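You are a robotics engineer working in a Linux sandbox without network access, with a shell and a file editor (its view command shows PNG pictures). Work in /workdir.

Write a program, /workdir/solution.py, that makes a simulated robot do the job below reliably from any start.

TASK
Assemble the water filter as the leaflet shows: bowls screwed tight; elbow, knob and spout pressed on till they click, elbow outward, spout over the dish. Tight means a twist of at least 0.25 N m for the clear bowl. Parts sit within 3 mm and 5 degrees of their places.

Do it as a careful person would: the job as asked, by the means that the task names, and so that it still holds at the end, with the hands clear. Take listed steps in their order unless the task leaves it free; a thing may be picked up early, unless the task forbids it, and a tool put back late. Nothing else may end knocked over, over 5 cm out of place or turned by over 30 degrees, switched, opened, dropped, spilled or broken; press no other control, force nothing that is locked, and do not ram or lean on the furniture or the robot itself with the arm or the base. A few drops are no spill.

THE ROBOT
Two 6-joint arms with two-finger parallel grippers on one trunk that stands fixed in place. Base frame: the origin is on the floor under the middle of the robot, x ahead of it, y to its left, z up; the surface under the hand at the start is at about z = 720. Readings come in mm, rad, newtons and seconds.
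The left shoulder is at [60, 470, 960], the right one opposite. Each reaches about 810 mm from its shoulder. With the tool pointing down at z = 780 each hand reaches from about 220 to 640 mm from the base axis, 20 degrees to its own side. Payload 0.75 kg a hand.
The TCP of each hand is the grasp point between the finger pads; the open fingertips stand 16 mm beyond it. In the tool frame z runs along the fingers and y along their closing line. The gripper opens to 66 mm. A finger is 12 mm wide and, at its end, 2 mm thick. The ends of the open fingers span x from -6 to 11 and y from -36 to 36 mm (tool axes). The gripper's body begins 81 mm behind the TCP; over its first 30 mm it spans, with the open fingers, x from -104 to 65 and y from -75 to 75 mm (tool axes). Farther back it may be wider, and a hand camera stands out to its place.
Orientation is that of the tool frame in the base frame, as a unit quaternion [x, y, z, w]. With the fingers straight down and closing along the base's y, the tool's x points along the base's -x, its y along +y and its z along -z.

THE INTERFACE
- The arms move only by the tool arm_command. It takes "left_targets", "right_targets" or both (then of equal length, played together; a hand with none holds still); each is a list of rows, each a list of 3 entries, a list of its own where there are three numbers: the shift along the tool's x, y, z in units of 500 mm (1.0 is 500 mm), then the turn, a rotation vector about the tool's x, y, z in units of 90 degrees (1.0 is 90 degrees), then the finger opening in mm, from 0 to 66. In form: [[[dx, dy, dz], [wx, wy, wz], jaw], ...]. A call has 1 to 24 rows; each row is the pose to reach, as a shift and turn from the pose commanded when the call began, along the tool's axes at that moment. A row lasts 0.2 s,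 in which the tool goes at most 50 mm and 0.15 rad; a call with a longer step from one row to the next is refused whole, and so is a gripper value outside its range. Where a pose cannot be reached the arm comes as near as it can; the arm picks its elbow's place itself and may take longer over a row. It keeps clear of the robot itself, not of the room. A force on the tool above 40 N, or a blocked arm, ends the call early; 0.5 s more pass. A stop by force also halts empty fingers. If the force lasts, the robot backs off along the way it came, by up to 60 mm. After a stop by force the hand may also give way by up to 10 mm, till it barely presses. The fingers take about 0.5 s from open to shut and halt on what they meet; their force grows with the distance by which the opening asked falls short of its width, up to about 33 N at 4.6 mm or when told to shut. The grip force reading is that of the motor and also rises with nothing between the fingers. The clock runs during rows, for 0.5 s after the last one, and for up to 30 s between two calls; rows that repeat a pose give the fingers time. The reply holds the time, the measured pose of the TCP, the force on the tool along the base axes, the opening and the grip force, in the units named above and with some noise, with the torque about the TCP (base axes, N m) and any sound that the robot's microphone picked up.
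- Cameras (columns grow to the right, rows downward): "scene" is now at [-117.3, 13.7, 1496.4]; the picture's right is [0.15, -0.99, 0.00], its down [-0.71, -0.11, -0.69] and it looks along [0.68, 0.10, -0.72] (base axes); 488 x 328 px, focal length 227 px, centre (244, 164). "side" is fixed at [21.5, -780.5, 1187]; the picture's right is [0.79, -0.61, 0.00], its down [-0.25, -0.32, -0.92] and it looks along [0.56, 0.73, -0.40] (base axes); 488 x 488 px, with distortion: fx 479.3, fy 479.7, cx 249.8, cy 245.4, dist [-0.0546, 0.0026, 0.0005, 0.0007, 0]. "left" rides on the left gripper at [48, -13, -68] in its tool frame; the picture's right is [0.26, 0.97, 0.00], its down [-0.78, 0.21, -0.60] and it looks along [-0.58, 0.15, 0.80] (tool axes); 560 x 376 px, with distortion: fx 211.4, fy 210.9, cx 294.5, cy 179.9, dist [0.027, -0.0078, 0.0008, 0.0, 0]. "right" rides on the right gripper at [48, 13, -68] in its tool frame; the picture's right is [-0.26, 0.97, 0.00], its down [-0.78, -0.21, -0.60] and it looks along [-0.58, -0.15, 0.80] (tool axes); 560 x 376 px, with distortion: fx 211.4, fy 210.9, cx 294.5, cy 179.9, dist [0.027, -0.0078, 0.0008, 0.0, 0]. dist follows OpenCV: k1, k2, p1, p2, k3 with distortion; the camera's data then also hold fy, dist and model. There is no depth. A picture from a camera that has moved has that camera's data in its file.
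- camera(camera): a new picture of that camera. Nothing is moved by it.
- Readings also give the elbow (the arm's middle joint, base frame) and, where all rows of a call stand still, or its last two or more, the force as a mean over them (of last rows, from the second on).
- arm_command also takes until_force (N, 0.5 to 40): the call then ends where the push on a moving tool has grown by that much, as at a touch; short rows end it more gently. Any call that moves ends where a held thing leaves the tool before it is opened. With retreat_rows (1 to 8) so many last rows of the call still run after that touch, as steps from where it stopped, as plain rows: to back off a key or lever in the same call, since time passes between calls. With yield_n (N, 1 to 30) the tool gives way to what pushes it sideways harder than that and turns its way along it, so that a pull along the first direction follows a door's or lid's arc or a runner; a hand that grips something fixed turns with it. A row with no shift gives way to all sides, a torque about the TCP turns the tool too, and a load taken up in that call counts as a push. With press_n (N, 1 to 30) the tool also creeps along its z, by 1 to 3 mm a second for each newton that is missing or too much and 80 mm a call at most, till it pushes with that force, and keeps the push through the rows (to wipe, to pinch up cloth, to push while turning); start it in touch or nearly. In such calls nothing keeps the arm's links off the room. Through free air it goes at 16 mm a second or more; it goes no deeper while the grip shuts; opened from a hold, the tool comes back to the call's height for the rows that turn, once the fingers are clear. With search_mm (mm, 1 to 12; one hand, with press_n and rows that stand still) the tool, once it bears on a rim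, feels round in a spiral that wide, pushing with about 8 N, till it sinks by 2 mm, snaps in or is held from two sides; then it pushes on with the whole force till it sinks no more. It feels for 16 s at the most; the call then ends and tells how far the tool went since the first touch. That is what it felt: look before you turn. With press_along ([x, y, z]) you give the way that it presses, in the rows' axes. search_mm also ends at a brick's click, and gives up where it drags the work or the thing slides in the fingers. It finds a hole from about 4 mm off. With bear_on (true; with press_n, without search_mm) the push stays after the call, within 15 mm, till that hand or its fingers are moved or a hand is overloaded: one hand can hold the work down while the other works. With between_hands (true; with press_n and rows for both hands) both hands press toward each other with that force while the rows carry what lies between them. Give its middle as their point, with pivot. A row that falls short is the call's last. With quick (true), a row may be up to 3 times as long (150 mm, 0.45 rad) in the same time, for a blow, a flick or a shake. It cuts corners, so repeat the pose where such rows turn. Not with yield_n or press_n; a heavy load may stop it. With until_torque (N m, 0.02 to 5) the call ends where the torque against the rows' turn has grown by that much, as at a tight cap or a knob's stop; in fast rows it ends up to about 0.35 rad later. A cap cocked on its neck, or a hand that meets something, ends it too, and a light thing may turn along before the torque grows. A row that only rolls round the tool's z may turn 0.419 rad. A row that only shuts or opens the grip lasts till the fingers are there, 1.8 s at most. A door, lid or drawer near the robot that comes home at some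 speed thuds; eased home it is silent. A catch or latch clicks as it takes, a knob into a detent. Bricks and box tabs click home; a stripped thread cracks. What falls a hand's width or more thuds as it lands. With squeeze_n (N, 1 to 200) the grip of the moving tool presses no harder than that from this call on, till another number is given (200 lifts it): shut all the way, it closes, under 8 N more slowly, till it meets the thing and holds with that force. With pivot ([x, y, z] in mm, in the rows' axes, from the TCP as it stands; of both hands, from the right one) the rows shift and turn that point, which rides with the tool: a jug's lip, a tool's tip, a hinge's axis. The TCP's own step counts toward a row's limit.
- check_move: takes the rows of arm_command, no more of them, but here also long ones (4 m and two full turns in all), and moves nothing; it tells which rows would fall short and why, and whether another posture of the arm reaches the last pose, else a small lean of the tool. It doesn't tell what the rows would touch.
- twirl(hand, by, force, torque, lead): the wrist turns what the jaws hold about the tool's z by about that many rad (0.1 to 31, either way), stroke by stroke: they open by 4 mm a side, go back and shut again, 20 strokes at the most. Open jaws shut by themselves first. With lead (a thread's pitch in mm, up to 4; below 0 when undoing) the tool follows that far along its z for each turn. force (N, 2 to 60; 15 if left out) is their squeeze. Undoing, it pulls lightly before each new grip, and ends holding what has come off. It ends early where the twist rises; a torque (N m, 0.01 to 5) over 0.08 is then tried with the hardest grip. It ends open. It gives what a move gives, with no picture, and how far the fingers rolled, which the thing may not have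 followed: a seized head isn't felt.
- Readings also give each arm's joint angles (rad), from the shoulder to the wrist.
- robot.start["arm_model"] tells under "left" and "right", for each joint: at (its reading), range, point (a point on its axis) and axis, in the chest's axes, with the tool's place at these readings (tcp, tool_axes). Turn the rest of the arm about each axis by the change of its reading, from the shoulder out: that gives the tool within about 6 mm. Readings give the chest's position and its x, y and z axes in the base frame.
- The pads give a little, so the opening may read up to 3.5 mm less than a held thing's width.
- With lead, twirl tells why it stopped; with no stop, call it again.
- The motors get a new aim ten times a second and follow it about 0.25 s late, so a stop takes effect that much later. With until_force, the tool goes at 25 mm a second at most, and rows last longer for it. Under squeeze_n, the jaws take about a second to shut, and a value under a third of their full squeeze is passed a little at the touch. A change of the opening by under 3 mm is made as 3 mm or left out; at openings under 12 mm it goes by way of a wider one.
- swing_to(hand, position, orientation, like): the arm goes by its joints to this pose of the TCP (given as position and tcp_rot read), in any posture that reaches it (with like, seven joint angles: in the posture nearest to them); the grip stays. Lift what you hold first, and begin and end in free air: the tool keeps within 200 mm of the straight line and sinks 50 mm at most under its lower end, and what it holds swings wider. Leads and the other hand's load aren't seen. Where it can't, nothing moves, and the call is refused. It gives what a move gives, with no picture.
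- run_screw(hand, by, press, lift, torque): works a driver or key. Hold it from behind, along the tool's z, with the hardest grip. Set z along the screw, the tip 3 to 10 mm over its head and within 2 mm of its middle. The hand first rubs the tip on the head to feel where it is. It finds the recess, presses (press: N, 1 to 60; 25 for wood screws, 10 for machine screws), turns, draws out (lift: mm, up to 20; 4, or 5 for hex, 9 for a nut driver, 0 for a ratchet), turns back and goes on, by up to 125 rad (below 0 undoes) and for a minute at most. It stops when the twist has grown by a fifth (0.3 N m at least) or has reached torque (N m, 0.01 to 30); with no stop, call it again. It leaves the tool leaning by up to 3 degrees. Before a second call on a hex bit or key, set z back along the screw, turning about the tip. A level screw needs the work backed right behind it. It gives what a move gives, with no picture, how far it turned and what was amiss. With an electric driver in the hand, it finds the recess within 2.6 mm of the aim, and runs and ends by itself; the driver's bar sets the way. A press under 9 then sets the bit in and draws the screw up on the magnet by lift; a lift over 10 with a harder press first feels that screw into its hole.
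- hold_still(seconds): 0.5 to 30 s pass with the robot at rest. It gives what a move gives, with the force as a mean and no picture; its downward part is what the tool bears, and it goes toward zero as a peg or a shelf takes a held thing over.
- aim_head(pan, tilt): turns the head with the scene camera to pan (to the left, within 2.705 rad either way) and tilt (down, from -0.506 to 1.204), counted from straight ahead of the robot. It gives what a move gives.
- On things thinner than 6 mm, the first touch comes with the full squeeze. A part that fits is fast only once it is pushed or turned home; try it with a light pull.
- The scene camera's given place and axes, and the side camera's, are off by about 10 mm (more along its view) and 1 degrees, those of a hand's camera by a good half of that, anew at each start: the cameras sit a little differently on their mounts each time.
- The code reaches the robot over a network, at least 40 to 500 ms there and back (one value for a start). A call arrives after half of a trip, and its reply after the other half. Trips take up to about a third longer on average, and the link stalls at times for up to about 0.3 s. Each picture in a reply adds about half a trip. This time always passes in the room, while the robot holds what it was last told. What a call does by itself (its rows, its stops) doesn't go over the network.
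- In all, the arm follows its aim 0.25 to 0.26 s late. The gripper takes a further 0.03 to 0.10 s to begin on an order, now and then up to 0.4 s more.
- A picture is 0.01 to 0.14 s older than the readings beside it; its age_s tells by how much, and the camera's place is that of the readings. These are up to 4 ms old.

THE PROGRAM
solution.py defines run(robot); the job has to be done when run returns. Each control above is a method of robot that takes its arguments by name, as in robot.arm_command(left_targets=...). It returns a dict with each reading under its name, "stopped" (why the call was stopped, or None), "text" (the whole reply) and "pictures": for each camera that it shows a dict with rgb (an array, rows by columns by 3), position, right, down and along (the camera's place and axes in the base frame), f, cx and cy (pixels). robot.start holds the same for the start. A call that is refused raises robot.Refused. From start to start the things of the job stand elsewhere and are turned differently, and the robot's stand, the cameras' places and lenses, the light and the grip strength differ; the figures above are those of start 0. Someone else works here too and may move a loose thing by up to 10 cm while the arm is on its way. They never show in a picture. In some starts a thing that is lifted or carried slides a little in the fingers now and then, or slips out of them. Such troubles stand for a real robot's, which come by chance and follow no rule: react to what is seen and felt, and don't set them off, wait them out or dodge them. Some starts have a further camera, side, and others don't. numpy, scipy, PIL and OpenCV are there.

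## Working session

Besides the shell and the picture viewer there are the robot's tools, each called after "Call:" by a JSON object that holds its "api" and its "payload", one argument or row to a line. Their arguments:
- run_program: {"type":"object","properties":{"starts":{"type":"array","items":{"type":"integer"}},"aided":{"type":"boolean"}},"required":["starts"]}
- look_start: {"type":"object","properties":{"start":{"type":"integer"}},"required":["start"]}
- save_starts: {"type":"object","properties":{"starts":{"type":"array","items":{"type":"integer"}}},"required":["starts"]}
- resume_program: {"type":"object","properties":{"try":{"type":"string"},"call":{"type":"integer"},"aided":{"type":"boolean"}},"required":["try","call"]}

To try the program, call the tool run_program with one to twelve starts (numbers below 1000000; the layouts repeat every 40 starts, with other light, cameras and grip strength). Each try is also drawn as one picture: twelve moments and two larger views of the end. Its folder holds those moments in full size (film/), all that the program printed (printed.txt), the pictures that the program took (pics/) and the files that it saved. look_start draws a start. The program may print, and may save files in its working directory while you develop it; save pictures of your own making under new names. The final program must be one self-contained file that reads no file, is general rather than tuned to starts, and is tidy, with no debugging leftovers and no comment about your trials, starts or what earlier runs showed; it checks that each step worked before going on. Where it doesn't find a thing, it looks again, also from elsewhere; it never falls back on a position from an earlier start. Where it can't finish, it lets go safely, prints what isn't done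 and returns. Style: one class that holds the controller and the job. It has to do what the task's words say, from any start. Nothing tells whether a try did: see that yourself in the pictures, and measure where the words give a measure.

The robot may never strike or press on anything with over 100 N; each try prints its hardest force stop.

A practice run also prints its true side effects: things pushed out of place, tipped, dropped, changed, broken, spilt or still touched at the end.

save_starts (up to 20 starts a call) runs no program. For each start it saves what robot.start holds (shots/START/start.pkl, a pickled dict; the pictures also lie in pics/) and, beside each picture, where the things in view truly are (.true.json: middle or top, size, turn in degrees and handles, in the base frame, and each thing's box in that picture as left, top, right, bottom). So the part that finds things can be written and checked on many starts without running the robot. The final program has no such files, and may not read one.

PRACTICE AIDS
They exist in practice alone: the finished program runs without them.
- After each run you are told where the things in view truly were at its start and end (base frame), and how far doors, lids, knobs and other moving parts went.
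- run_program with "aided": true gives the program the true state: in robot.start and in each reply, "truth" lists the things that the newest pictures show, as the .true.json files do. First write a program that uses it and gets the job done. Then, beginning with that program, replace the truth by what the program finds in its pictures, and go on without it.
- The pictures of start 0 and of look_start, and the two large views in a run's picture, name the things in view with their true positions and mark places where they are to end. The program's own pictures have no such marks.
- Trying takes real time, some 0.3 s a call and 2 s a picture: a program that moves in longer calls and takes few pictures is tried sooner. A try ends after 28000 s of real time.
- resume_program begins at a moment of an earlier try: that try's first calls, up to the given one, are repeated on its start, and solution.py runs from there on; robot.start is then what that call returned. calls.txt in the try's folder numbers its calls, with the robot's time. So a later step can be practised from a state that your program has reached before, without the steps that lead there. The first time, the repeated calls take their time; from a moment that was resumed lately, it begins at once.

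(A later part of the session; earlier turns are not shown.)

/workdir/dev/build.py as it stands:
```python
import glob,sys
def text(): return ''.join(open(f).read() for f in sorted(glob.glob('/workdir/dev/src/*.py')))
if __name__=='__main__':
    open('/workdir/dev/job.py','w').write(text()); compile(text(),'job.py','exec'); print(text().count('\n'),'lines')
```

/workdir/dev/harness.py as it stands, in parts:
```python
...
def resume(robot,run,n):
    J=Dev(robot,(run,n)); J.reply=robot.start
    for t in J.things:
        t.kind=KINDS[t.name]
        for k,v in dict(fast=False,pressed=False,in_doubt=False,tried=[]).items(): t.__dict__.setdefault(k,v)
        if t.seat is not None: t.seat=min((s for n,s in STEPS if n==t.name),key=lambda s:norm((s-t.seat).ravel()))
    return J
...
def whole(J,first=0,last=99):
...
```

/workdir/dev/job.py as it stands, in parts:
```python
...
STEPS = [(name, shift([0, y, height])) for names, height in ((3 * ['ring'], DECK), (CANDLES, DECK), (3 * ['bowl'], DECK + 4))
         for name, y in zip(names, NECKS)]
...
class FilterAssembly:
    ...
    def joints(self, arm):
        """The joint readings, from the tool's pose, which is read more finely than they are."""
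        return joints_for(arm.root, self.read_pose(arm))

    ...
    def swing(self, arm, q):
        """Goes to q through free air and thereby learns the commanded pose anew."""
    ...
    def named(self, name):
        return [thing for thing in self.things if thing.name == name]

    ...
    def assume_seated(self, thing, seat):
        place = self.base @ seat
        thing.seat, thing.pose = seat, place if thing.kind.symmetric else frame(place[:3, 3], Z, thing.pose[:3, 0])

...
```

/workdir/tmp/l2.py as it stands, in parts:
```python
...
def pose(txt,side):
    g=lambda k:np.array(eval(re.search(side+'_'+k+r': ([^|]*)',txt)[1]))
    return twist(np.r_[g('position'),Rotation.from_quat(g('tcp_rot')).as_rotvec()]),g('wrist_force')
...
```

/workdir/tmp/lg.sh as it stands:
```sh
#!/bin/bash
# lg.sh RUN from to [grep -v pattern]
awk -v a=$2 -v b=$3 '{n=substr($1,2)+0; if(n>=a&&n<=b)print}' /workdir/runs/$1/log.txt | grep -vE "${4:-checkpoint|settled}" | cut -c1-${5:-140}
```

```bash
cd /workdir && cat dev/src/g_handle.py
```

```text
    # ------------------------------------------------------------ taking and putting

    def screens(self, thing):
        """The shapes that may hide a thing, or the base, from a camera."""
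        near = [(other.kind.form, other.pose) for other in self.things
                if other is not thing and other.pose is not None and other.name != 'ring']
        return near + ([(BASE.form, self.base)] if thing else [])

    def refit(self, views, thing, guess, mm, degrees, reaches):
        """Fits a resting thing that may be off by mm sideways and upward, and by degrees of tilt and yaw."""
        known = belief(np.repeat(mm, (2, 1)), np.repeat(degrees, (2, 1)), inv(guess) @ shift(guess[:3, 3]))
        return fit(views, thing.kind.form, guess, known, reaches, self.screens(thing))

    def grip(self, move):
        """Looks at a thing from ever closer and grips it."""
        arm, thing, hold = move.arm, move.thing, move.grip
        arm.jaw, thing.in_doubt = opening_for(move.width), True
        height, tilt = dict(spout=(1.3, 1), elbow=(1.5, 4), ring=(4, 4)).get(thing.name, (1.5, 1.5))
        self.travel(arm, self.solve(arm, thing.pose @ hold @ shift(-STAND_OFF * Z)))
        for back, slide, reaches in ((25, 10, (14, 8, 5, 3, 2)), (0, 3, (6, 3, 2))):
            view = self.look(arm)
            result = self.refit([view], thing, thing.pose, (slide if thing.seat is None else 1.5, height), (tilt, slide), reaches)
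            self.note('close', thing.name, result.share, result.count, untwist(inv(thing.pose) @ result.pose) * [1, 1, 1, 57, 57, 57], view=view, fits=[result])
            if result.share < thing.kind.clarity:
                raise Trouble(f'the {thing.name} is not where it was')
            thing.pose = result.pose
            if back:
                self.glide(arm, thing.pose @ hold @ shift(-back * Z))
        goal = thing.pose @ hold
        too_low = max(TABLE + 1 - carry(goal, hand_balls(arm.side, arm.jaw)[:, :3])[:, 2].min(), 0)
        goal[2, 3] += too_low
        try:
            self.arrive(arm, goal, 8 * Z, goal[:3, 2], 0.9)
        except OutOfReach:
            if norm((self.tool(arm) - goal)[:3, 3]) > move.width / 3:
                raise
        if too_low > 2:
            self.press(arm, 1, 4)
        self.set_jaw(arm, 0, squeeze_n=200)
        self.note('gripped', self.reading(arm, 'width'), self.reading(arm, 'grasp_force'))
        if not max(move.width - 7, 1.5) < self.reading(arm, 'width') < move.width + 1.8:
            raise Trouble(f'the fingers missed the {thing.name}')
        pose = inv(self.tool(arm)) @ thing.pose
        pose[1, 3] -= carry(pose @ hold, PAD)[1]
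        arm.load = NS(thing=thing, pose=pose, width=move.width, origin=self.tool(arm))

    def check_load(self, arm):
        """Sees how the load sits between the pads, where it may have slid or swung."""
        load, view = arm.load, self.look(arm)
        if not max(load.width - 7, 1.5) < view.width < load.width + 4:
            raise Trouble(f'the {load.thing.name} has slipped')
        guess, pads, kind = view.tool @ load.pose, inv(load.pose) @ shift(PAD), load.thing.kind
        if load.thing.name == 'spout' and load.thing.seat is not None:
            result = fit_arc([view], kind.form, guess, 14)
            seen = result.merit > 0.25
        else:
            mm, degrees = ((2, 0.4, 2), (2, 3, 1.5)) if load.thing.name == 'spout' else ((3, 0.4, 3), (1.5, 5, 1.5))
            results = [fit([view], kind.form, guess, belief(mm, degrees, pads), reaches)
                       for reaches in ((4, 3, 2), (16, 9, 5, 3, 2))]
            result = max(results, key=lambda result: result.count)
            seen = result.share > min(kind.clarity, 0.4)
        self.note('held', load.thing.name, result.share, result.count, untwist(inv(guess) @ result.pose) * [1, 1, 1, 57, 57, 57], self.reading(arm, 'width'), view=view, fits=[result])
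        if seen:
            load.pose = inv(view.tool) @ result.pose
        load.thing.pose = view.tool @ load.pose
        return view

    def check_swing(self, arm):
        """Sees from the other hand how the spout has swung between the pads, since their own camera looks along that swing.

        Tells whether to go on: not if the spout is missing from a clear view, unless new grips have not helped.
        """
        load, view = arm.load, self.look(self.arms[arm.side > 0])
        guess, hinge = self.tool(arm) @ load.pose, inv(load.pose) @ shift(PAD) @ spin(0, np.pi / 2)
        result = fit_arc([view], load.thing.kind.form, guess, 44, self.screens(load.thing), hinge)
        swing = untwist(inv(guess @ hinge) @ result.pose @ hinge)[5]
        self.note('swing', result.merit, result.share, np.degrees(swing), untwist(inv(guess) @ result.pose) * [1, 1, 1, 57, 57, 57], view=view, fits=[result], extra=dict(guess=guess, hinge=hinge))
        seen = result.merit > 0.28 and result.share > 0.48
        if seen:
            load.pose = load.pose @ hinge @ spin(2, swing) @ inv(hinge)
        return seen or visibility(view, carry(guess, load.thing.kind.room.balls[:, :3])) < 0.7 or len(load.thing.tried) > 4

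    def watch(self, arm):
        """Brings the other hand to where it sees what this one holds."""
        other, tool = self.arms[arm.side > 0], self.tool(arm)
        other.jaw, arm.load.thing.pose = 66.0, tool @ arm.load.pose
        target = carry(arm.load.thing.pose, [20, 0, 60])
        tour = self.viewpoints(other, target[None], 12, (190, 380), 1.3)
        if tour:
            sights = target - (self.tool(other, np.array(tour)) @ other.mount)[:, :3, 3]
            with suppress(OutOfReach):
                self.travel(other, tour[np.argmax(norm(cross(sights, cross(tool[:3, 1], Z))) / dot(sights, sights))])
        if not self.check_swing(arm):
            raise Trouble('the spout does not show where it should in the fingers')

    def track_base(self, *views):
        """Follows the base, which slides under a light push, and all that sits on it. Returns its pose as the views have it."""
        result = fit(views, BASE.form, self.base, belief((4, 4, 2), (0.4, 0.4, 0.8)), (10, 6, 3, 2), self.screens(None))
        in_sight = sum(len(edges.points) for edges in result.edges)
        if len(views) == 1 and (in_sight < 25 or in_sight < 90 and 0.25 < result.share < 0.7):
            self.note('weak base', in_sight, result.share)
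            return self.base
        if result.share < 0.7:
            starts = [*self.base @ shift(circle(16, 0, 6))] + ([self.spot_base(views)] if len(views) > 1 else [])
            results = [fit(views, BASE.form, start, belief((15, 15, 2), (0.4, 0.4, 4)), (24, 16, 10, 6, 3, 2), self.screens(None)) for start in starts]
            result = max([result] + [other for other in results if other.count > 35], key=lambda result: result.merit)
        self.note('base', result.share, result.count, untwist(inv(self.base) @ result.pose) * [1, 1, 1, 57, 57, 57], view=views[0], fits=[result])
        if result.share < 0.5:
            raise Trouble('the base is not where it was')
        before, self.base = self.base, shift([*result.pose[:2, 3], TABLE]) @ spin(2, yaw_of(result.pose))
        for thing in self.things:
            if thing.seat is not None:
                thing.pose = self.base @ inv(before) @ thing.pose
        return result.pose

    def hover(self, move):
        """Brings the load over where it is to go, and returns the tool pose that would put it there."""
        arm, kind, to_seat = move.arm, move.thing.kind, move.stopover is None
        place, stands_spout = self.base @ move.seat if to_seat else move.stopover, to_seat and move.thing.name == 'spout'
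        if kind.symmetric or stands_spout:
            place = frame(place[:3, 3], place[:3, 2], (move.put @ arm.load.pose)[:3, 0])
        seat, above = inv(self.base) @ place, shift((kind.rise if to_seat else LIFT) * Z)
        self.travel(arm, self.solve(arm, above @ place @ inv(arm.load.pose)))
        if stands_spout:
            self.watch(arm)
        view = self.check_load(arm)
        goal = (self.track_base(view) @ seat if to_seat else place) @ inv(arm.load.pose)
        if stands_spout:
            mouth, leans = shift(arm.load.pose[:3, 3]), np.radians([0, 4, -4, 8, -8])
            goals = goal @ mouth @ spin(1, leans) @ inv(mouth)
            costs = self.pose_costs(arm, goals, move.width, kind.rise, self.obstacles([move.thing])) + 40 * np.abs(leans)
            if costs.min() > 14:
                raise Trouble('the spout has swung too far in the fingers')
            goal = goals[costs.argmin()]
        self.glide(arm, above @ goal)
        return goal

    def back_off(self, arm, way):
        self.glide(arm, shift(way) @ self.tool(arm))
        self.swing(arm, self.joints(arm))

    def release(self, arm):
        load, arm.load = arm.load, None
        load.thing.pose = self.tool(arm) @ load.pose
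        self.set_jaw(arm, opening_for(load.width))
        self.back_off(arm, -STAND_OFF * self.tool(arm)[:3, 2])

    def set_down(self, arm, goal):
        """Lowers the load till it bears, and lets go."""
        self.arrive(arm, shift(8 * Z) @ goal, arm.load.pose[:3, 3], -Z, 2)
        self.press(arm, 4, 7)
        self.release(arm)

    def lower_in(self, move):
        """Lowers the load into its seat or onto its peg, feeling round for it if it stops on the rim."""
        arm, kind, spout = move.arm, move.thing.kind, move.thing.name == 'spout'
        entered = kind.drop + max(kind.mouth / 2, 4)
        under_rim, over_rim = (kind.mouth - 2.5, kind.mouth + 4.5) if spout else (entered, kind.mouth + 14)

        def offset():
            self.note('lowered', move.thing.name, untwist(inv(seat) @ self.tool(arm) @ arm.load.pose) * [1, 1, 1, 57, 57, 57], self.reading(arm, 'wrist_force'), self.reply['stopped'])
            return (self.tool(arm) @ arm.load.pose - seat)[:3, 3]

        for _ in range(3):
            goal = self.hover(move)
            seat = goal @ arm.load.pose
            self.arrive(arm, shift((kind.mouth + 7) * Z) @ goal, arm.load.pose[:3, 3], -Z)
            self.glide(arm, shift((kind.mouth - 3) * Z - offset()) @ self.tool(arm), 4)
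            self.press(arm, 4, 9 if spout else 6)
            if under_rim < offset()[2] < over_rim:
                self.press(arm, 4, 7, search_mm=4)
            if spout and offset()[2] < under_rim and norm(offset()[:2]) < 6:
                self.rock(arm, carry(arm.load.pose, 7 * Z))
            upright = not spout or self.check_swing(arm) and (self.tool(arm) @ arm.load.pose)[2, 2] > 0.96
            if upright and offset()[2] < entered and norm(offset()[:2]) < 10:
                return
            self.back_off(arm, (kind.rise - offset()[2]) * Z)
        raise Blocked(f'the {move.thing.name} does not go into its seat')

    def shove(self, things):
        """Pushes one of these parts out of a place where no hand can take it."""
        for thing in things:
            thing.in_doubt = True
        for shove in filter(None, map(self.plan_shove, things)):
            arm, start, way = shove.arm, shove.start, shove.way
            self.note('shove', shove.thing.name, arm.name, shove.cost, start[:3, 3], way)
            arm.jaw = opening_for(0)
            self.travel(arm, self.solve(arm, start @ shift(-STAND_OFF * Z)))
            self.arrive(arm, start, TIP, start[:3, 2], 2)
            self.glide(arm, shift(way) @ start, 8, until_force=12)
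            shove.thing.pose = shift(way) @ shove.thing.pose
            self.back_off(arm, -10 * unit(way) - STAND_OFF * start[:3, 2])
            return
        raise Trouble(f'no hand can bring the {things[0].name} to its seat')

    # ------------------------------------------------------------ the joints of the filter

    def hook_ring(self, move):
        """Hooks the ring's far side over the neck, draws it snug, levels it and lets it fall."""
        arm, goal = move.arm, self.hover(move)
        centre = (goal @ arm.load.pose)[:3, 3]
        held = unit((carry(goal, PAD) - centre) * [1, 1, 0])
        far = frame(centre - 25 * held, Z, held)
        stages = [far @ shift([-slack, 0, NECK_TOP - DECK + height]) @ spin(1, -tilt) @ inv(far) @ goal
                  for tilt, height, slack in ((HOOK, 5, 2.5), (HOOK, -4.5, 2.5), (HOOK, -4.5, -3), (0.62 * HOOK, -4.3, -4))]
        self.arrive(arm, stages[0], arm.load.pose[:3, 3], -Z)
        for stage in stages[1:]:
            self.glide(arm, stage, 3)
            self.note('hook', untwist(inv(far) @ self.tool(arm) @ inv(goal) @ far) * [1, 1, 1, 57, 57, 57] - [0, 0, NECK_TOP - DECK, 0, 0, 0], self.reading(arm, 'wrist_force'))
        self.relax(arm)
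        arm.load = None
        self.set_jaw(arm, 16)
        self.work_loose(arm)
        self.back_off(arm, 20 * Z)

    def work_loose(self, arm):
        """Raises the fingers off a ring. If one is pinched between ring and neck, the hand stays behind and is rocked till it is free."""
        start = self.tool(arm)
        for attempt in range(7):
            self.glide(arm, shift(20 * Z) @ start)
            self.note('raised', (self.tool(arm) - start)[:3, 3], self.reading(arm, 'wrist_force'))
            if self.tool(arm)[2, 3] > start[2, 3] + 12 and self.reading(arm, 'wrist_force')[2] > -4 - attempt / 3:
                return
            poses = links(arm.root, arm.aim)[-1] @ shift(TIP) @ spin(1, 0.25 * np.sin(np.linspace(0, 2 * np.pi, 17)[1:])) @ shift(-TIP)
            self.send(arm, joints_for(arm.root, poses))
            self.note('rocked', (self.tool(arm) - start)[:3, 3], self.reading(arm, 'wrist_force'))
            self.relax(arm)
        raise Trouble('a finger is caught in the ring')

    def wipe_ring(self, ring, pose):
        """Wipes the high side of a cocked ring off the neck's rim with the shut fingertips.

        If the ring has slid away, its low side is pushed up to the neck instead.
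        """
        out = unit(-pose[:3, 2] * [1, 1, 0])
        low = (pose[:3, 3] - ring.pose[:3, 3] - 25 * out) * [1, 1, 0]
        start, way = 25.5 * out + (NECK_TOP - DECK + 8) * Z, 6 * out
        if norm(low) > 30.5:
            start, way = low + 6 * unit(low) + 9 * Z, 26 * unit(low) - low
        spot = frame(ring.pose[:3, 3] + start, Z, way)
        lean, aside, roll = np.radians(mesh((-10, 0, 10, 20, 30), (-30, -15, 0, 15, 30), (0, 180)))
        poses = spot @ spin(0, aside) @ pointing(np.zeros(3), 0, lean, roll) @ shift(-TIP)
        arm, tool = self.best_pose(poses, 3 * np.abs(aside) + 6 * np.abs(lean - 0.1), 0, ring)
        arm.jaw, base = 0.0, self.base
        self.travel(arm, self.solve(arm, shift(30 * Z) @ tool))
        self.arrive(arm, self.track_base(self.look(arm)) @ inv(base) @ tool, TIP, -Z)
        self.press(arm, 3, 4)
        self.note('wipe', carry(inv(spot) @ self.tool(arm), TIP), self.reading(arm, 'wrist_force'))
        self.press(arm, 3, 8, aside=way)
        self.note('wipe', carry(inv(spot) @ self.tool(arm), TIP), self.reading(arm, 'wrist_force'))
        self.back_off(arm, LIFT * Z + 4 * unit(start * [1, 1, 0]))

    def press_home(self, thing):
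        """Takes a part that stands on its peg, turns it toward its place and, once there, presses it on."""
        move = self.plan_turn(thing)
        self.note('turn', move.arm.name, move.cost, np.degrees(move.yaws[[0, -1]]), np.degrees(angle((thing.pose @ move.grip)[:3, 2], -Z)), move.arrives)
        self.grip(move)
        arm, load = move.arm, move.arm.load
        load.origin, eased = None, shift((thing.pose[2, 3] - TABLE - DECK + 3) * Z)
        if not (thing.pressed and abs(move.yaws[0]) < 0.06):
            yaws = spin(2, np.linspace(*move.yaws[[0, -1]], 5 * len(move.yaws)))
            self.follow(arm, self.solve(arm, eased @ self.base @ thing.seat @ yaws @ inv(load.pose)), 10)
            for look in range(3 * move.arrives):
                seat = self.track_base(self.check_load(arm)) @ thing.seat @ yaws[-1]
                if look and abs(yaw_of(inv(seat) @ thing.pose)) < np.radians(1.5):
                    break
                self.settle(arm, eased @ seat @ inv(load.pose), PAD, Z, 1.2)
        if move.arrives:
            self.press(arm, 4, 4)
            self.note('lowered', thing.name, untwist(inv(self.base @ thing.seat) @ self.tool(arm) @ load.pose) * [1, 1, 1, 57, 57, 57], self.reading(arm, 'wrist_force'))
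            thing.fast, thing.pressed = self.push_till_click(arm, load.pose[:3, 3]), thing.name == 'spout'
        self.release(arm)
        thing.in_doubt = False

    def screw(self, bowl):
        """Runs a bowl down its thread, stroke by stroke, and tightens it. The light grip slips at the thread's end."""
        arm, stroke = self.stroke_for(bowl)
        arm.jaw, turned = 66.0, 0.0
        self.travel(arm, self.solve(arm, shift(35 * Z) @ self.base @ bowl.seat @ stroke[0]))
        sinking = shift(np.outer(np.linspace(0, 1 + PITCH * len(stroke) / 36, len(stroke)), -Z))
        while turned < 5:
            seat = self.track_base(self.look(arm)) @ bowl.seat
            self.glide(arm, seat @ stroke[0], 8)
            self.settle(arm, seat @ stroke[0], 8 * Z, Z, 1.2)
            self.set_jaw(arm, 0, squeeze_n=12)
            if not 45 < self.reading(arm, 'width') < 56:
                self.set_jaw(arm, 66)
                break
            stopped = self.follow(arm, self.solve(arm, seat @ sinking @ stroke)[1:], until_torque=0.14)
            count = norm(untwist(inv(seat @ stroke) @ self.tool(arm))[:, 3:]).argmin()
            turned += max(count, 1) / 36
            self.note('stroke', turned, self.twist_felt(arm), self.reading(arm, 'wrist_force'), self.reading(arm, 'width'), bool(stopped))
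            bowl.fast = bool(stopped or self.twist_felt(arm) > 0.2) and self.tighten(arm)
            self.set_jaw(arm, 66)
            if bowl.fast:
                break
            self.follow(arm, self.solve(arm, seat @ stroke[count::-1]))
        self.back_off(arm, LIFT * Z)

    def tighten(self, arm):
        """Rolls the wrist on in small steps with the full grip. Tells whether the twist rose far enough."""
        self.set_jaw(arm, 0, squeeze_n=200)
        for _ in range(30):
            before = self.twist_felt(arm)
            step = np.clip(0.8 * GIVE[5] * (TIGHT + 0.06 - before), 0.002, 0.012)
            self.send(arm, np.tile(arm.aim + [0, 0, 0, 0, 0, step], (3, 1)))
            self.note('tighten', self.twist_felt(arm), self.joints(arm)[5] * 57)
            if before + self.twist_felt(arm) > 2 * TIGHT:
                return True
        return False

    def inspect(self, thing):
        """Sees how a thing lies at its seat, from several sides unless the first look is good.

        Tells whether it is in its place, and its pose if it is there at all.
        """
        kind, others, yaw = thing.kind, self.screens(thing), yaw_of(inv(self.base @ thing.seat) @ thing.pose)
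        starts, known = [UPRIGHT], belief((1, 1, 4), (1.5, 1.5, 10))
        if thing.name == 'ring':
            starts, known = [UPRIGHT, *COCKED], belief(1, 1.5)
        elif thing.name == 'elbow':
            starts = spin(2, yaw + np.radians([0] if thing.fast else np.arange(-24, 25, 8)))
        for again in [True] if thing.name == 'spout' else [False, True]:
            away = np.add((130, 190), kind.middle[2] / 2)
            views = self.views_of(carry(thing.pose, kind.middle), 3, away=away) if again else [self.look(self.last_arm)]
            seat = self.track_base(*views) @ thing.seat
            if thing.name == 'spout':
                result = fit_arc(views, kind.form, seat @ spin(2, yaw), 180, others)
            else:
                results = [fit(views, kind.form, seat @ start, known, (6, 4, 3, 2), others) for start in starts]
                result = max(results, key=lambda result: result.merit)
            error = untwist(inv(seat) @ result.pose)
            self.note('inspect', thing.name, result.share, result.count, error * [1, 1, 1, 57, 57, 57], view=views[0], fits=[result])
            error[2] = max(error[2], error[2] / 2)  # Nothing can lie below its seat.
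            seen = result.share > kind.clarity and result.count > 15
            seated = seen and norm(error[:3]) < 2.5 and norm(error[3:5 if kind.symmetric else 6]) < np.radians(4)
            if seated or again:
                return seated, result.pose if seen else None

    # ------------------------------------------------------------ the job

    def carry_out(self, move):
        """Takes a thing and leaves it in its seat or at a stopover."""
        arm, thing = move.arm, move.thing
        self.note('move', thing.name, arm.name, move.cost, np.degrees(angle((thing.pose @ move.grip)[:3, 2], -Z)), np.degrees(angle(move.put[:3, 2], -Z)), move.width, move.stopover is None)
        thing.tried.append((arm, thing.pose @ move.grip))
        self.grip(move)
        self.glide(arm, shift(self.lift_for(thing) * Z) @ self.tool(arm))
        self.check_load(arm)
        if move.stopover is not None:
            self.set_down(arm, self.hover(move))
            thing.pose = move.stopover
        else:
            if thing.name == 'ring':
                self.hook_ring(move)
            else:
                self.lower_in(move)
                arm.load.origin = None
                thing.fast = thing.name in ('elbow', 'knob') and self.push_till_click(arm, arm.load.pose[:3, 3])
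                self.release(arm)
            self.assume_seated(thing, move.seat)
        thing.in_doubt = False

    def assume_seated(self, thing, seat):
        place = self.base @ seat
        thing.seat, thing.pose = seat, place if thing.kind.symmetric else frame(place[:3, 3], Z, thing.pose[:3, 0])

    def free_seats(self, name):
        return [seat for part, seat in STEPS if part == name and not any(thing.seat is seat for thing in self.things)]

    def finish(self, thing):
        """Works on a thing that was left in its seat. Tells whether it is done; if it has to be taken anew, it loses its seat."""
        if thing.name == 'bowl' and not thing.fast:
            self.screw(thing)
        seated, pose = self.inspect(thing)
        if thing.fast or seated and thing.name not in PRESS_FITS + ('bowl',):
            if not seated:
                print(f'The {thing.name} is fast, but does not look quite in its place.')
            return True
        if pose is None:
            thing.seat, thing.in_doubt = None, True
        elif thing.name == 'ring':
            self.wipe_ring(thing, pose)
        elif thing.name in PRESS_FITS:
            thing.pose = pose
            self.press_home(thing)
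        else:
            thing.seat, thing.pose = None, pose
        return False

    def free_hands(self):
        """Puts back what a hand still carries, and draws the hands out from among the parts."""
        for arm in self.arms:
            if arm.load and arm.load.origin is not None and self.reading(arm, 'width') > 1.5:
                self.travel(arm, self.solve(arm, shift(LIFT * Z) @ arm.load.origin))
                self.set_down(arm, arm.load.origin)
            arm.load = None
            if self.tool(arm)[2, 3] < TABLE + 190:
                self.set_jaw(arm, opening_for(self.reading(arm, 'width')))
                self.back_off(arm, 15 * Z - 30 * self.tool(arm)[:3, 2])

    def review(self):
        """Looks over the table, and puts in doubt each loose part that does not show where it was."""
        views = [view for arm in self.arms for view in self.overview(arm, 1.0)]
        for thing in self.things:
            if thing.name in dict(STEPS) and thing.seat is None and thing.pose is not None:
                near = self.nearest_views(views, thing.kind.room, thing.pose)
                thing.in_doubt |= self.refit(near, thing, thing.pose, (3, 1.5), (1.5, 3), (4, 3, 2)).share < 0.42

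    def recover(self, mishaps):
        """Frees the hands after a mishap, and finds the base and all that is in doubt. What was lost over its seat may lie in it."""
        self.free_hands()
        self.track_base(*self.views_of(self.base[:3, 3], 3, 80, (220, 300)))
        if mishaps and isinstance(mishaps[-1], Blocked):
            self.review()
        for thing in self.things:
            if thing.in_doubt and thing.seat is None:
                below = [seat for seat in self.free_seats(thing.name) if mishaps and thing.pose is not None
                         and norm((self.base @ seat - thing.pose)[:2, 3]) < 22]
                if below:
                    self.assume_seated(thing, below[0])
                else:
                    self.seek(thing)
            thing.in_doubt = False

    def persist(self, attempt, *arguments):
        """Repeats an attempt till it tells of success, setting things right after each mishap."""
        mishaps = []
        for _ in range(16):
            try:
                if self.things and mishaps or any(thing.in_doubt for thing in self.things):
                    self.recover(mishaps)
                if attempt(*arguments):
                    return
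                mishaps = []
            except (Trouble, self.robot.Refused) as mishap:
                self.note('trouble', mishap)
                print(f'Mishap: {mishap}.')
                mishaps.append(mishap)
                if len(mishaps) > 5:
                    break
        raise Trouble(mishaps[-1] if mishaps else 'it would not go')

    def loose(self, name):
        """The parts of a kind that are still to be fitted, as far as they can be found."""
        things = [thing for thing in self.named(name) if thing.seat is None]
        if all(thing.pose is None for thing in things):
            self.survey(things)
        if all(thing.pose is None for thing in things):
            raise Trouble(f'the {name} is nowhere to be seen')
        return [thing for thing in things if thing.pose is not None]

    def fit_part(self, name, seat):
        """Takes a step of the leaflet one stage on. Tells whether it is done."""
        for thing in self.things:
            if thing.seat is seat:
                return self.finish(thing)
        things = self.loose(name)
        move = self.next_move(things, seat)
        if move:
            self.carry_out(move)
        else:
            self.shove(things)
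        return False

    def clear_early(self, thing):
        """Moves a part that the growing filter would shut in to a roomier place, while it can still be reached."""
        if thing.pose is None or distance(BASE.room, carry(inv(self.base) @ thing.pose, thing.kind.middle)) > 130:
            return True
        cost = self.plan(thing, *self.outlook(thing)).cost
        move = self.plan(thing, *self.outlook(thing), early=True) if cost > 4.5 else None
        if move and move.cost < cost - 1:
            self.carry_out(move)
        return True

    def prepare(self):
        """Calibrates the arms and finds all that stands on the table."""
        views = self.calibrate()
        self.things = [NS(name=name, kind=KINDS[name], pose=None, seat=None, fast=False, pressed=False, in_doubt=False, tried=[])
                       for name in [*KINDS] + 2 * ['ring', 'bowl']]
        self.survey(self.things, views)
        self.unseen = []
        return True

    def withdraw(self):
        """Sets down what a hand still carries and takes both hands clear."""
        with suppress(Trouble, self.robot.Refused):
            self.free_hands()
        for arm in self.arms:
            with suppress(Trouble, self.robot.Refused):
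                self.travel(arm, arm.home)

    def assemble(self):
        """Does the leaflet's steps in their order, as far as they can be done."""
        to_do = list(STEPS)
        try:
            self.persist(self.prepare)
            for thing in self.things:
                if thing.name in MOVABLE:
                    self.persist(self.clear_early, thing)
            while to_do:
                self.persist(self.fit_part, *to_do[0])
                to_do.pop(0)
            print('The filter is assembled.')
        except Trouble as trouble:
            print(f'Stopped: {trouble}. Not fitted: {", ".join(name for name, _ in to_do)}.')
        self.withdraw()


def run(robot):
    FilterAssembly(robot).assemble()
```

```bash
cd /workdir && cat dev/harness.py && cat tmp/whole_stub.py && cat dev/final.py && sh tmp/lg.sh 048_start229 100 200 '' 170 | head -70
```

```text
import pickle,time,os,sys,copy,traceback
from show import *
import job
class Counted:
    def __init__(s,robot,n=0): s.r=robot; s.n=n; s.start=robot.start; s.Refused=robot.Refused; s.truth=robot.start.get('truth'); s.log=[]; s.pic=None; s.wait=0
    def __getattr__(s,name):
        f=getattr(s.r,name)
        def call(**kw):
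            t=time.time(); r=f(**kw); s.n+=1; s.wait+=time.time()-t
            if r.get('truth'): s.truth=r['truth']
            if name=='camera': s.pic=r['pictures'][kw['camera']]
            else:
                o={k:(len(v) if k.endswith('targets') else np.round(v,2).tolist() if isinstance(v,(list,float)) else v) for k,v in kw.items()}
                with open('calls_dev.txt','a') as g: g.write(f"#{s.n} {name} {o} :: {r['text']}\n".replace('\n',' | ')+'\n')
            return r
        return call
def fmt(w):
    if isinstance(w,(float,np.floating)): return f'{w:.2f}'
    if isinstance(w,np.ndarray): return '['+' '.join(f'{x:.1f}' if abs(x)>=3 else f'{x:.2f}' for x in w.ravel())+']'
    return str(w)
class Dev(job.FilterAssembly):
    def __init__(s,robot,resume=None):
        s.t0=time.time()
        if not resume: super().__init__(Counted(robot))
        else:
            s.robot=Counted(robot)
            st=pickle.load(open(f'/workdir/runs/{resume[0]}/state{resume[1]}.pkl','rb')); s.__dict__.update(st); s.robot.n=resume[1]
    def note(s,*words,view=None,fits=(),loud=False,extra={}):
        if view is not None and hasattr(view,'arm'):
            with open('notes.pkl','ab') as f: pickle.dump(dict(**extra,n=s.robot.n,words=words,arm=view.arm.name,mount=view.arm.mount,pose=view.pose,tool=view.tool,width=view.width,table=s.tables[view.arm.name],fit=fits[0].pose if fits else None,base=s.base,things=[(t.name,t.pose) for t in s.things],truth=view.truth,png=cv2.imencode('.png',view.raw['rgb'])[1],cam={k:v for k,v in view.raw.items() if k!='rgb'}),f)
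        line=f'#{s.robot.n} '+' '.join(fmt(w) for w in words)
        with open('log.txt','a') as f: f.write(line+'\n')
        if loud: print(line)
        if view is not None:
            os.makedirs('ov',exist_ok=True); im=draw(view,fits,2)
            cv2.imwrite(f"ov/{s.robot.n:04d}_{words[0].split()[0]}.jpg",(im[::-1,::-1] if hasattr(view,'arm') else im)[...,::-1],[1,92])
    def follow(s,arm,path,*a,**k):
        q0,aim0,tr0=s.joints(arm),arm.aim.copy(),arm.trend.copy(); r=super().follow(arm,path,*a,**k)
        with open('servo.pkl','ab') as f: pickle.dump(dict(n=s.robot.n,arm=arm.name,q0=q0,goal=path[-1],q1=s.joints(arm),aim0=aim0,aim1=arm.aim,tr0=tr0,tr1=arm.trend,k=k,stop=r,adrift=arm.adrift,F=s.reading(arm,'wrist_force')),f)
        return r
    def look(s,c):
        v=super().look(c); v.raw=s.robot.pic; v.truth=s.robot.truth; return v
    def say(s,*w,**k): s.note(*w,loud=True,**k)
    def checkpoint(s,tag=''):
        pickle.dump({k:v for k,v in s.__dict__.items() if k not in('robot','t0','reply') and not callable(v)}|dict(reply={k:v for k,v in s.reply.items() if k!='pictures'}),open(f'state{s.robot.n}.pkl','wb')); s.note('checkpoint',tag)
    def keep(s,view,tag=''):
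        "save a view for offline work"
        d=NS(picture=view.raw,table=s.tables[view.arm.name if hasattr(view,'arm') else 'scene'],pose=view.pose,tag=tag,n=s.robot.n,truth=view.truth,base=s.base,
             **(dict(arm=view.arm.name,mount=view.arm.mount,q=view.q,width=view.width) if hasattr(view,'arm') else {}))
        with open('views.pkl','ab') as f: pickle.dump(d,f)
    def true(s,name):
        return [t for t in s.robot.start['truth'] if name in t['name']]
    def done(s): print(f'calls {s.robot.n} real {time.time()-s.t0:.0f}s cpu {time.process_time():.0f}s sim {s.reply["clock"]} mem {__import__("resource").getrusage(0).ru_maxrss//1000}')
def load_views(run):
    out=[]
    with open(f'/workdir/runs/{run}/views.pkl','rb') as f:
        while True:
            try: d=pickle.load(f)
            except EOFError: return out
            V=make_view(d.picture,d.table); V.__dict__.update({k:v for k,v in d.__dict__.items() if k!='picture'}); V.raw=d.picture['rgb']
            if hasattr(d,'mount'): mask_fingers(V,d.mount,d.width)
            out.append(V)
NAMEMAP={'red seal ring':'ring','sediment candle':'sediment','carbon candle':'carbon','ceramic candle':'ceramic','drip dish':'dish','drip grid':'grid','clear bowl':'bowl','blue inlet elbow':'elbow','green knob':'knob','chrome spout':'spout'}
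def resume(robot,run,n):
    J=Dev(robot,(run,n)); J.reply=robot.start
    for t in J.things:
        t.kind=KINDS[t.name]
        for k,v in dict(fast=False,pressed=False,in_doubt=False,tried=[]).items(): t.__dict__.setdefault(k,v)
        if t.seat is not None: t.seat=min((s for n,s in STEPS if n==t.name),key=lambda s:norm((s-t.seat).ravel()))
    return J
def state(J,a,tag=''):
    r=J.reply; J.say(tag,'tcp',J.tool(a)[:3,3]-J.base[:3,3],*(['load',untwist(inv(J.base@a.load.thing.seat)@J.tool(a)@a.load.pose)*[1,1,1,57,57,57]] if a.load else []),'F',J.reading(a,'wrist_force'),'M',J.reading(a,'moment'),'w',J.reading(a,'width'),J.reading(a,'grasp_force'),
        ' | '.join(l for l in r['text'].split('\n') if not l.startswith(('left','right','chest','head','clock','stops so'))))
def rel(J,names):
    "truth of the things in the newest picture, relative to the base's origin"
    b=[t for t in J.robot.truth if 'base' in t['name']]
    if not b: return 'no base'
    b=b[0]; B=shift([*b['centre'][:2],720])@spin(2,np.radians(b['yaw']+90))
    return f"base {b['centre'][:2]} {b['yaw']} "+' '.join(f"{t['name'].split()[-1]}{carry(inv(B),np.array(t['centre'])).round().astype(int).tolist()} y{t['yaw']:.0f} t{t['tilt']}" for t in J.robot.truth if any(n in t['name'] for n in names) and norm(carry(inv(B),np.array(t['centre']))[:1])<45 and abs(carry(inv(B),np.array(t['centre']))[1])<230)
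def guarded(f):
    def run(robot):
        try: f(robot)
        except Exception as e:
            tb=traceback.extract_tb(e.__traceback__); print('EXC',repr(e)[:200],' < '.join(f'{t.name}:{t.lineno}' for t in tb[::-1][:6]))
    return run

def whole(J,first=0,last=99):
    try:
        if not J.things:
            J.persist(J.prepare); J.checkpoint('surveyed')
            for t in J.things:
                if t.name in MOVABLE: J.persist(J.clear_early,t)
            J.checkpoint('cleared')
        for k,(name,seat) in list(enumerate(STEPS))[first:last]:
            J.persist(J.fit_part,name,seat); J.note('truth',rel(J,[name])); J.checkpoint(f'step {k+1}')
    except Trouble as e: print('GAVE UP',e)
    finally: J.done()
    J.withdraw()
import sys; sys.path.insert(0,'/workdir/dev')
from harness import *
@guarded
def run(robot): whole(Dev(robot))
import re,sys,ast
sys.path.insert(0,'/workdir/dev')
from build import text
s=text()
s=s.replace("\n    def note(self, *words, **extra):\n        pass\n","")
s=''.join(l for l in s.splitlines(True) if not re.match(r'\s*self\.note\(',l))
assert 'note(' not in s
tree=ast.parse(s)
open(sys.argv[1] if len(sys.argv)>1 else '/workdir/solution.py','w').write(s)
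# unused names
names=[n.id for n in ast.walk(tree) if isinstance(n,ast.Name) and isinstance(n.ctx,ast.Load)]+[n.attr for n in ast.walk(tree) if isinstance(n,ast.Attribute) and isinstance(n.ctx,ast.Load)]
for n in ast.walk(tree):
    if isinstance(n,ast.FunctionDef):
        if n.name not in names and n.name not in('run','__init__'): print('unused def',n.name)
        loads={m.id for m in ast.walk(n) if isinstance(m,ast.Name) and isinstance(m.ctx,ast.Load)}
        for m in ast.walk(n):
            if isinstance(m,ast.Name) and isinstance(m.ctx,ast.Store) and m.id not in loads and m.id!='_': print('unused local',n.name,m.id)
        for a in n.args.args:
            if a.arg not in loads and a.arg!='self': print('unused arg',n.name,a.arg)
for n in tree.body:
    if isinstance(n,ast.Assign):
        for m in ast.walk(n):
            if isinstance(m,ast.Name) and isinstance(m.ctx,ast.Store) and m.id not in names: print('unused global',m.id)
print(s.count('\n'),'lines; longest',max(map(len,s.splitlines())),'; >130:',sum(len(l)>130 for l in s.splitlines()))
#104 gripped [3.5] [33.1]
#106 held ring 0.77 44 [-0.25 -0.18 0.55 0.88 1.48 0.06] [3.5]
#108 held ring 0.60 34 [-0.03 -0.06 -0.03 -0.09 -0.07 0.01] [3.5]
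#108 base 0.76 107 [-1.02 -0.19 -0.74 -0.43 0.34 -0.27]
#117 hook [-2.10 -0.01 -5.6 0.34 -12.3 -0.11] [0.50 -1.40 1.10]
#118 hook [0.42 -1.22 -7.3 -0.01 -11.9 0.22] [-2.90 3.3 0.50]
#119 hook [0.09 0.01 -4.3 -0.47 -7.0 0.30] [-5.5 6.3 0.60]
#122 raised [0.65 0.35 21.1] [0.30 -0.10 -2.60]
#125 base 0.91 220 [0.23 0.03 -0.71 -0.32 0.32 0.04]
#125 inspect ring 1.00 25 [0.37 0.69 -0.17 0.05 -0.16 -0.00]
#125 truth base [475.0, -49.0] -90.0 ring[0, 135, 30] y-116 t0
#125 move ring left 1.94 20.54 23.20 4 True
#127 close ring 0.97 90 [0.95 -0.44 -2.00 0.12 0.42 -0.02]
#129 close ring 0.91 70 [-0.20 0.53 0.17 0.17 0.89 0.00]
#133 gripped [2.50] [32.7]
#135 held ring 0.46 26 [0.16 -0.78 -0.64 0.34 -0.82 -0.11] [2.50]
#137 held ring 0.48 26 [0.40 -1.36 0.95 -5.0 -2.24 -0.11] [2.50]
#137 base 0.86 212 [1.20 0.30 -1.41 -0.10 0.32 -0.01]
#145 hook [-2.32 0.04 -5.1 0.04 -11.9 -0.34] [-2.10 2.00 1.50]
#146 hook [-2.80 -0.28 -5.3 -0.13 -11.9 0.66] [-5.1 7.0 0.70]
#147 hook [9.8 -0.02 -2.87 -0.03 -7.5 -0.65] [-3.3 4.8 1.40]
#150 raised [1.33 -0.60 22.5] [-0.30 0.60 -2.70]
#153 base 0.81 229 [-0.04 -0.17 -1.04 -0.16 0.30 0.02]
#153 inspect ring 0.32 14 [0.24 0.18 8.4 -18.2 10.1 118.4]
#160 base 0.87 881 [-0.23 0.30 -0.31 -0.04 0.07 0.19]
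#160 inspect ring 0.11 15 [-0.25 0.12 7.8 4.4 16.3 -29.6]
#171 base 0.84 978 [-0.15 -0.10 0.88 0.14 0.17 -0.04]
#181 found ring 1.07 0.72 [464.7 -3.7 758.0 0.49 0.25 -1.93]
#181 move ring left 3.04 41.67 32.10 4 True
#183 close ring 0.69 61 [-0.42 -0.86 -0.03 -2.07 -0.60 2.02]
#185 close ring 0.59 45 [-0.08 0.39 -0.20 0.18 -0.18 0.04]
#188 gripped [0.00] [25.9]
#188 trouble the fingers missed the ring
#200 base 0.87 788 [0.14 -1.57 0.87 0.12 0.18 0.02]
```

```bash
cd /workdir && cat > solution.py <<'E'
import sys; sys.path.insert(0,'/workdir/dev')
from harness import *
@guarded
def run(robot):
    J=resume(robot,'048_start229',125); J.robot.n=181
    for a in J.arms: a.aim=J.joints(a); a.adrift=True; J.swing(a,a.aim)
    t=min([t for t in J.named('ring') if t.seat is None],key=lambda t:t.pose[1,3]); J.assume_seated(t,STEPS[1][1])
    whole(J,1,3)
E
python3 dev/build.py
```

```text
1993 lines
```

Call:
{"api": "resume_program", "payload": {
  "try": "048_start229",
  "call": 181,
  "aided": true
}}

```text
start 229: the program ran to its end; ended at 422 s after 78 calls; force stops 0; side effects: none; picture: runs/051_start229/film.png
truly, at the start (base frame, mm): red seal ring middle [363.0, 82.0, 734.0], turned -93.0 degrees; sediment candle middle [566.0, 317.0, 767.0], turned -5.0 degrees; red seal ring middle [361.0, -7.0, 734.0], turned -88.0 degrees; carbon candle middle [336.0, 201.0, 767.0], turned 105.0 degrees; red seal ring middle [361.0, -100.0, 734.0], turned -90.0 degrees; ceramic candle middle [599.0, 31.0, 767.0], turned 113.0 degrees; drip dish middle [590.0, -88.0, 732.0], turned -159.0 degrees; drip grid middle [487.0, -390.0, 727.0], turned 163.0 degrees; clear bowl middle [688.0, 265.0, 748.0], turned -178.0 degrees; clear bowl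 middle [476.0, 287.0, 748.0], turned -71.0 degrees; clear bowl middle [589.0, 181.0, 769.0], turned -73.0 degrees; blue inlet elbow middle [577.0, -228.0, 729.0], turned 68.0 degrees; green knob middle [292.0, -215.0, 730.0], turned 10.0 degrees; chrome spout middle [643.0, -436.0, 733.0], turned -115.0 degrees; filter base middle [475.0, -48.0, 746.0], turned -90.0 degrees
truly, at the end (base frame, mm): red seal ring middle [475.0, 86.0, 750.0], turned -116.0 degrees; sediment candle middle [566.0, 317.0, 767.0], turned -5.0 degrees; red seal ring middle [475.0, -89.0, 750.0], turned -152.0 degrees; carbon candle middle [336.0, 201.0, 767.0], turned 105.0 degrees; red seal ring middle [474.0, -1.0, 750.0], turned -33.0 degrees; ceramic candle middle [599.0, 31.0, 767.0], turned 113.0 degrees; drip dish middle [590.0, -88.0, 732.0], turned -159.0 degrees; drip grid middle [487.0, -390.0, 727.0], turned 163.0 degrees; clear bowl middle [688.0, 265.0, 748.0], turned -178.0 degrees; clear bowl middle [476.0, 287.0, 748.0], turned -71.0 degrees; clear bowl middle [589.0, 181.0, 769.0], turned -73.0 degrees; blue inlet elbow middle [577.0, -228.0, 729.0], turned 68.0 degrees; green knob middle [292.0, -215.0, 730.0], turned 10.0 degrees; chrome spout middle [643.0, -436.0, 733.0], turned -115.0 degrees
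calls 252 real 114s cpu 9s sim 410.2 mem 118
```

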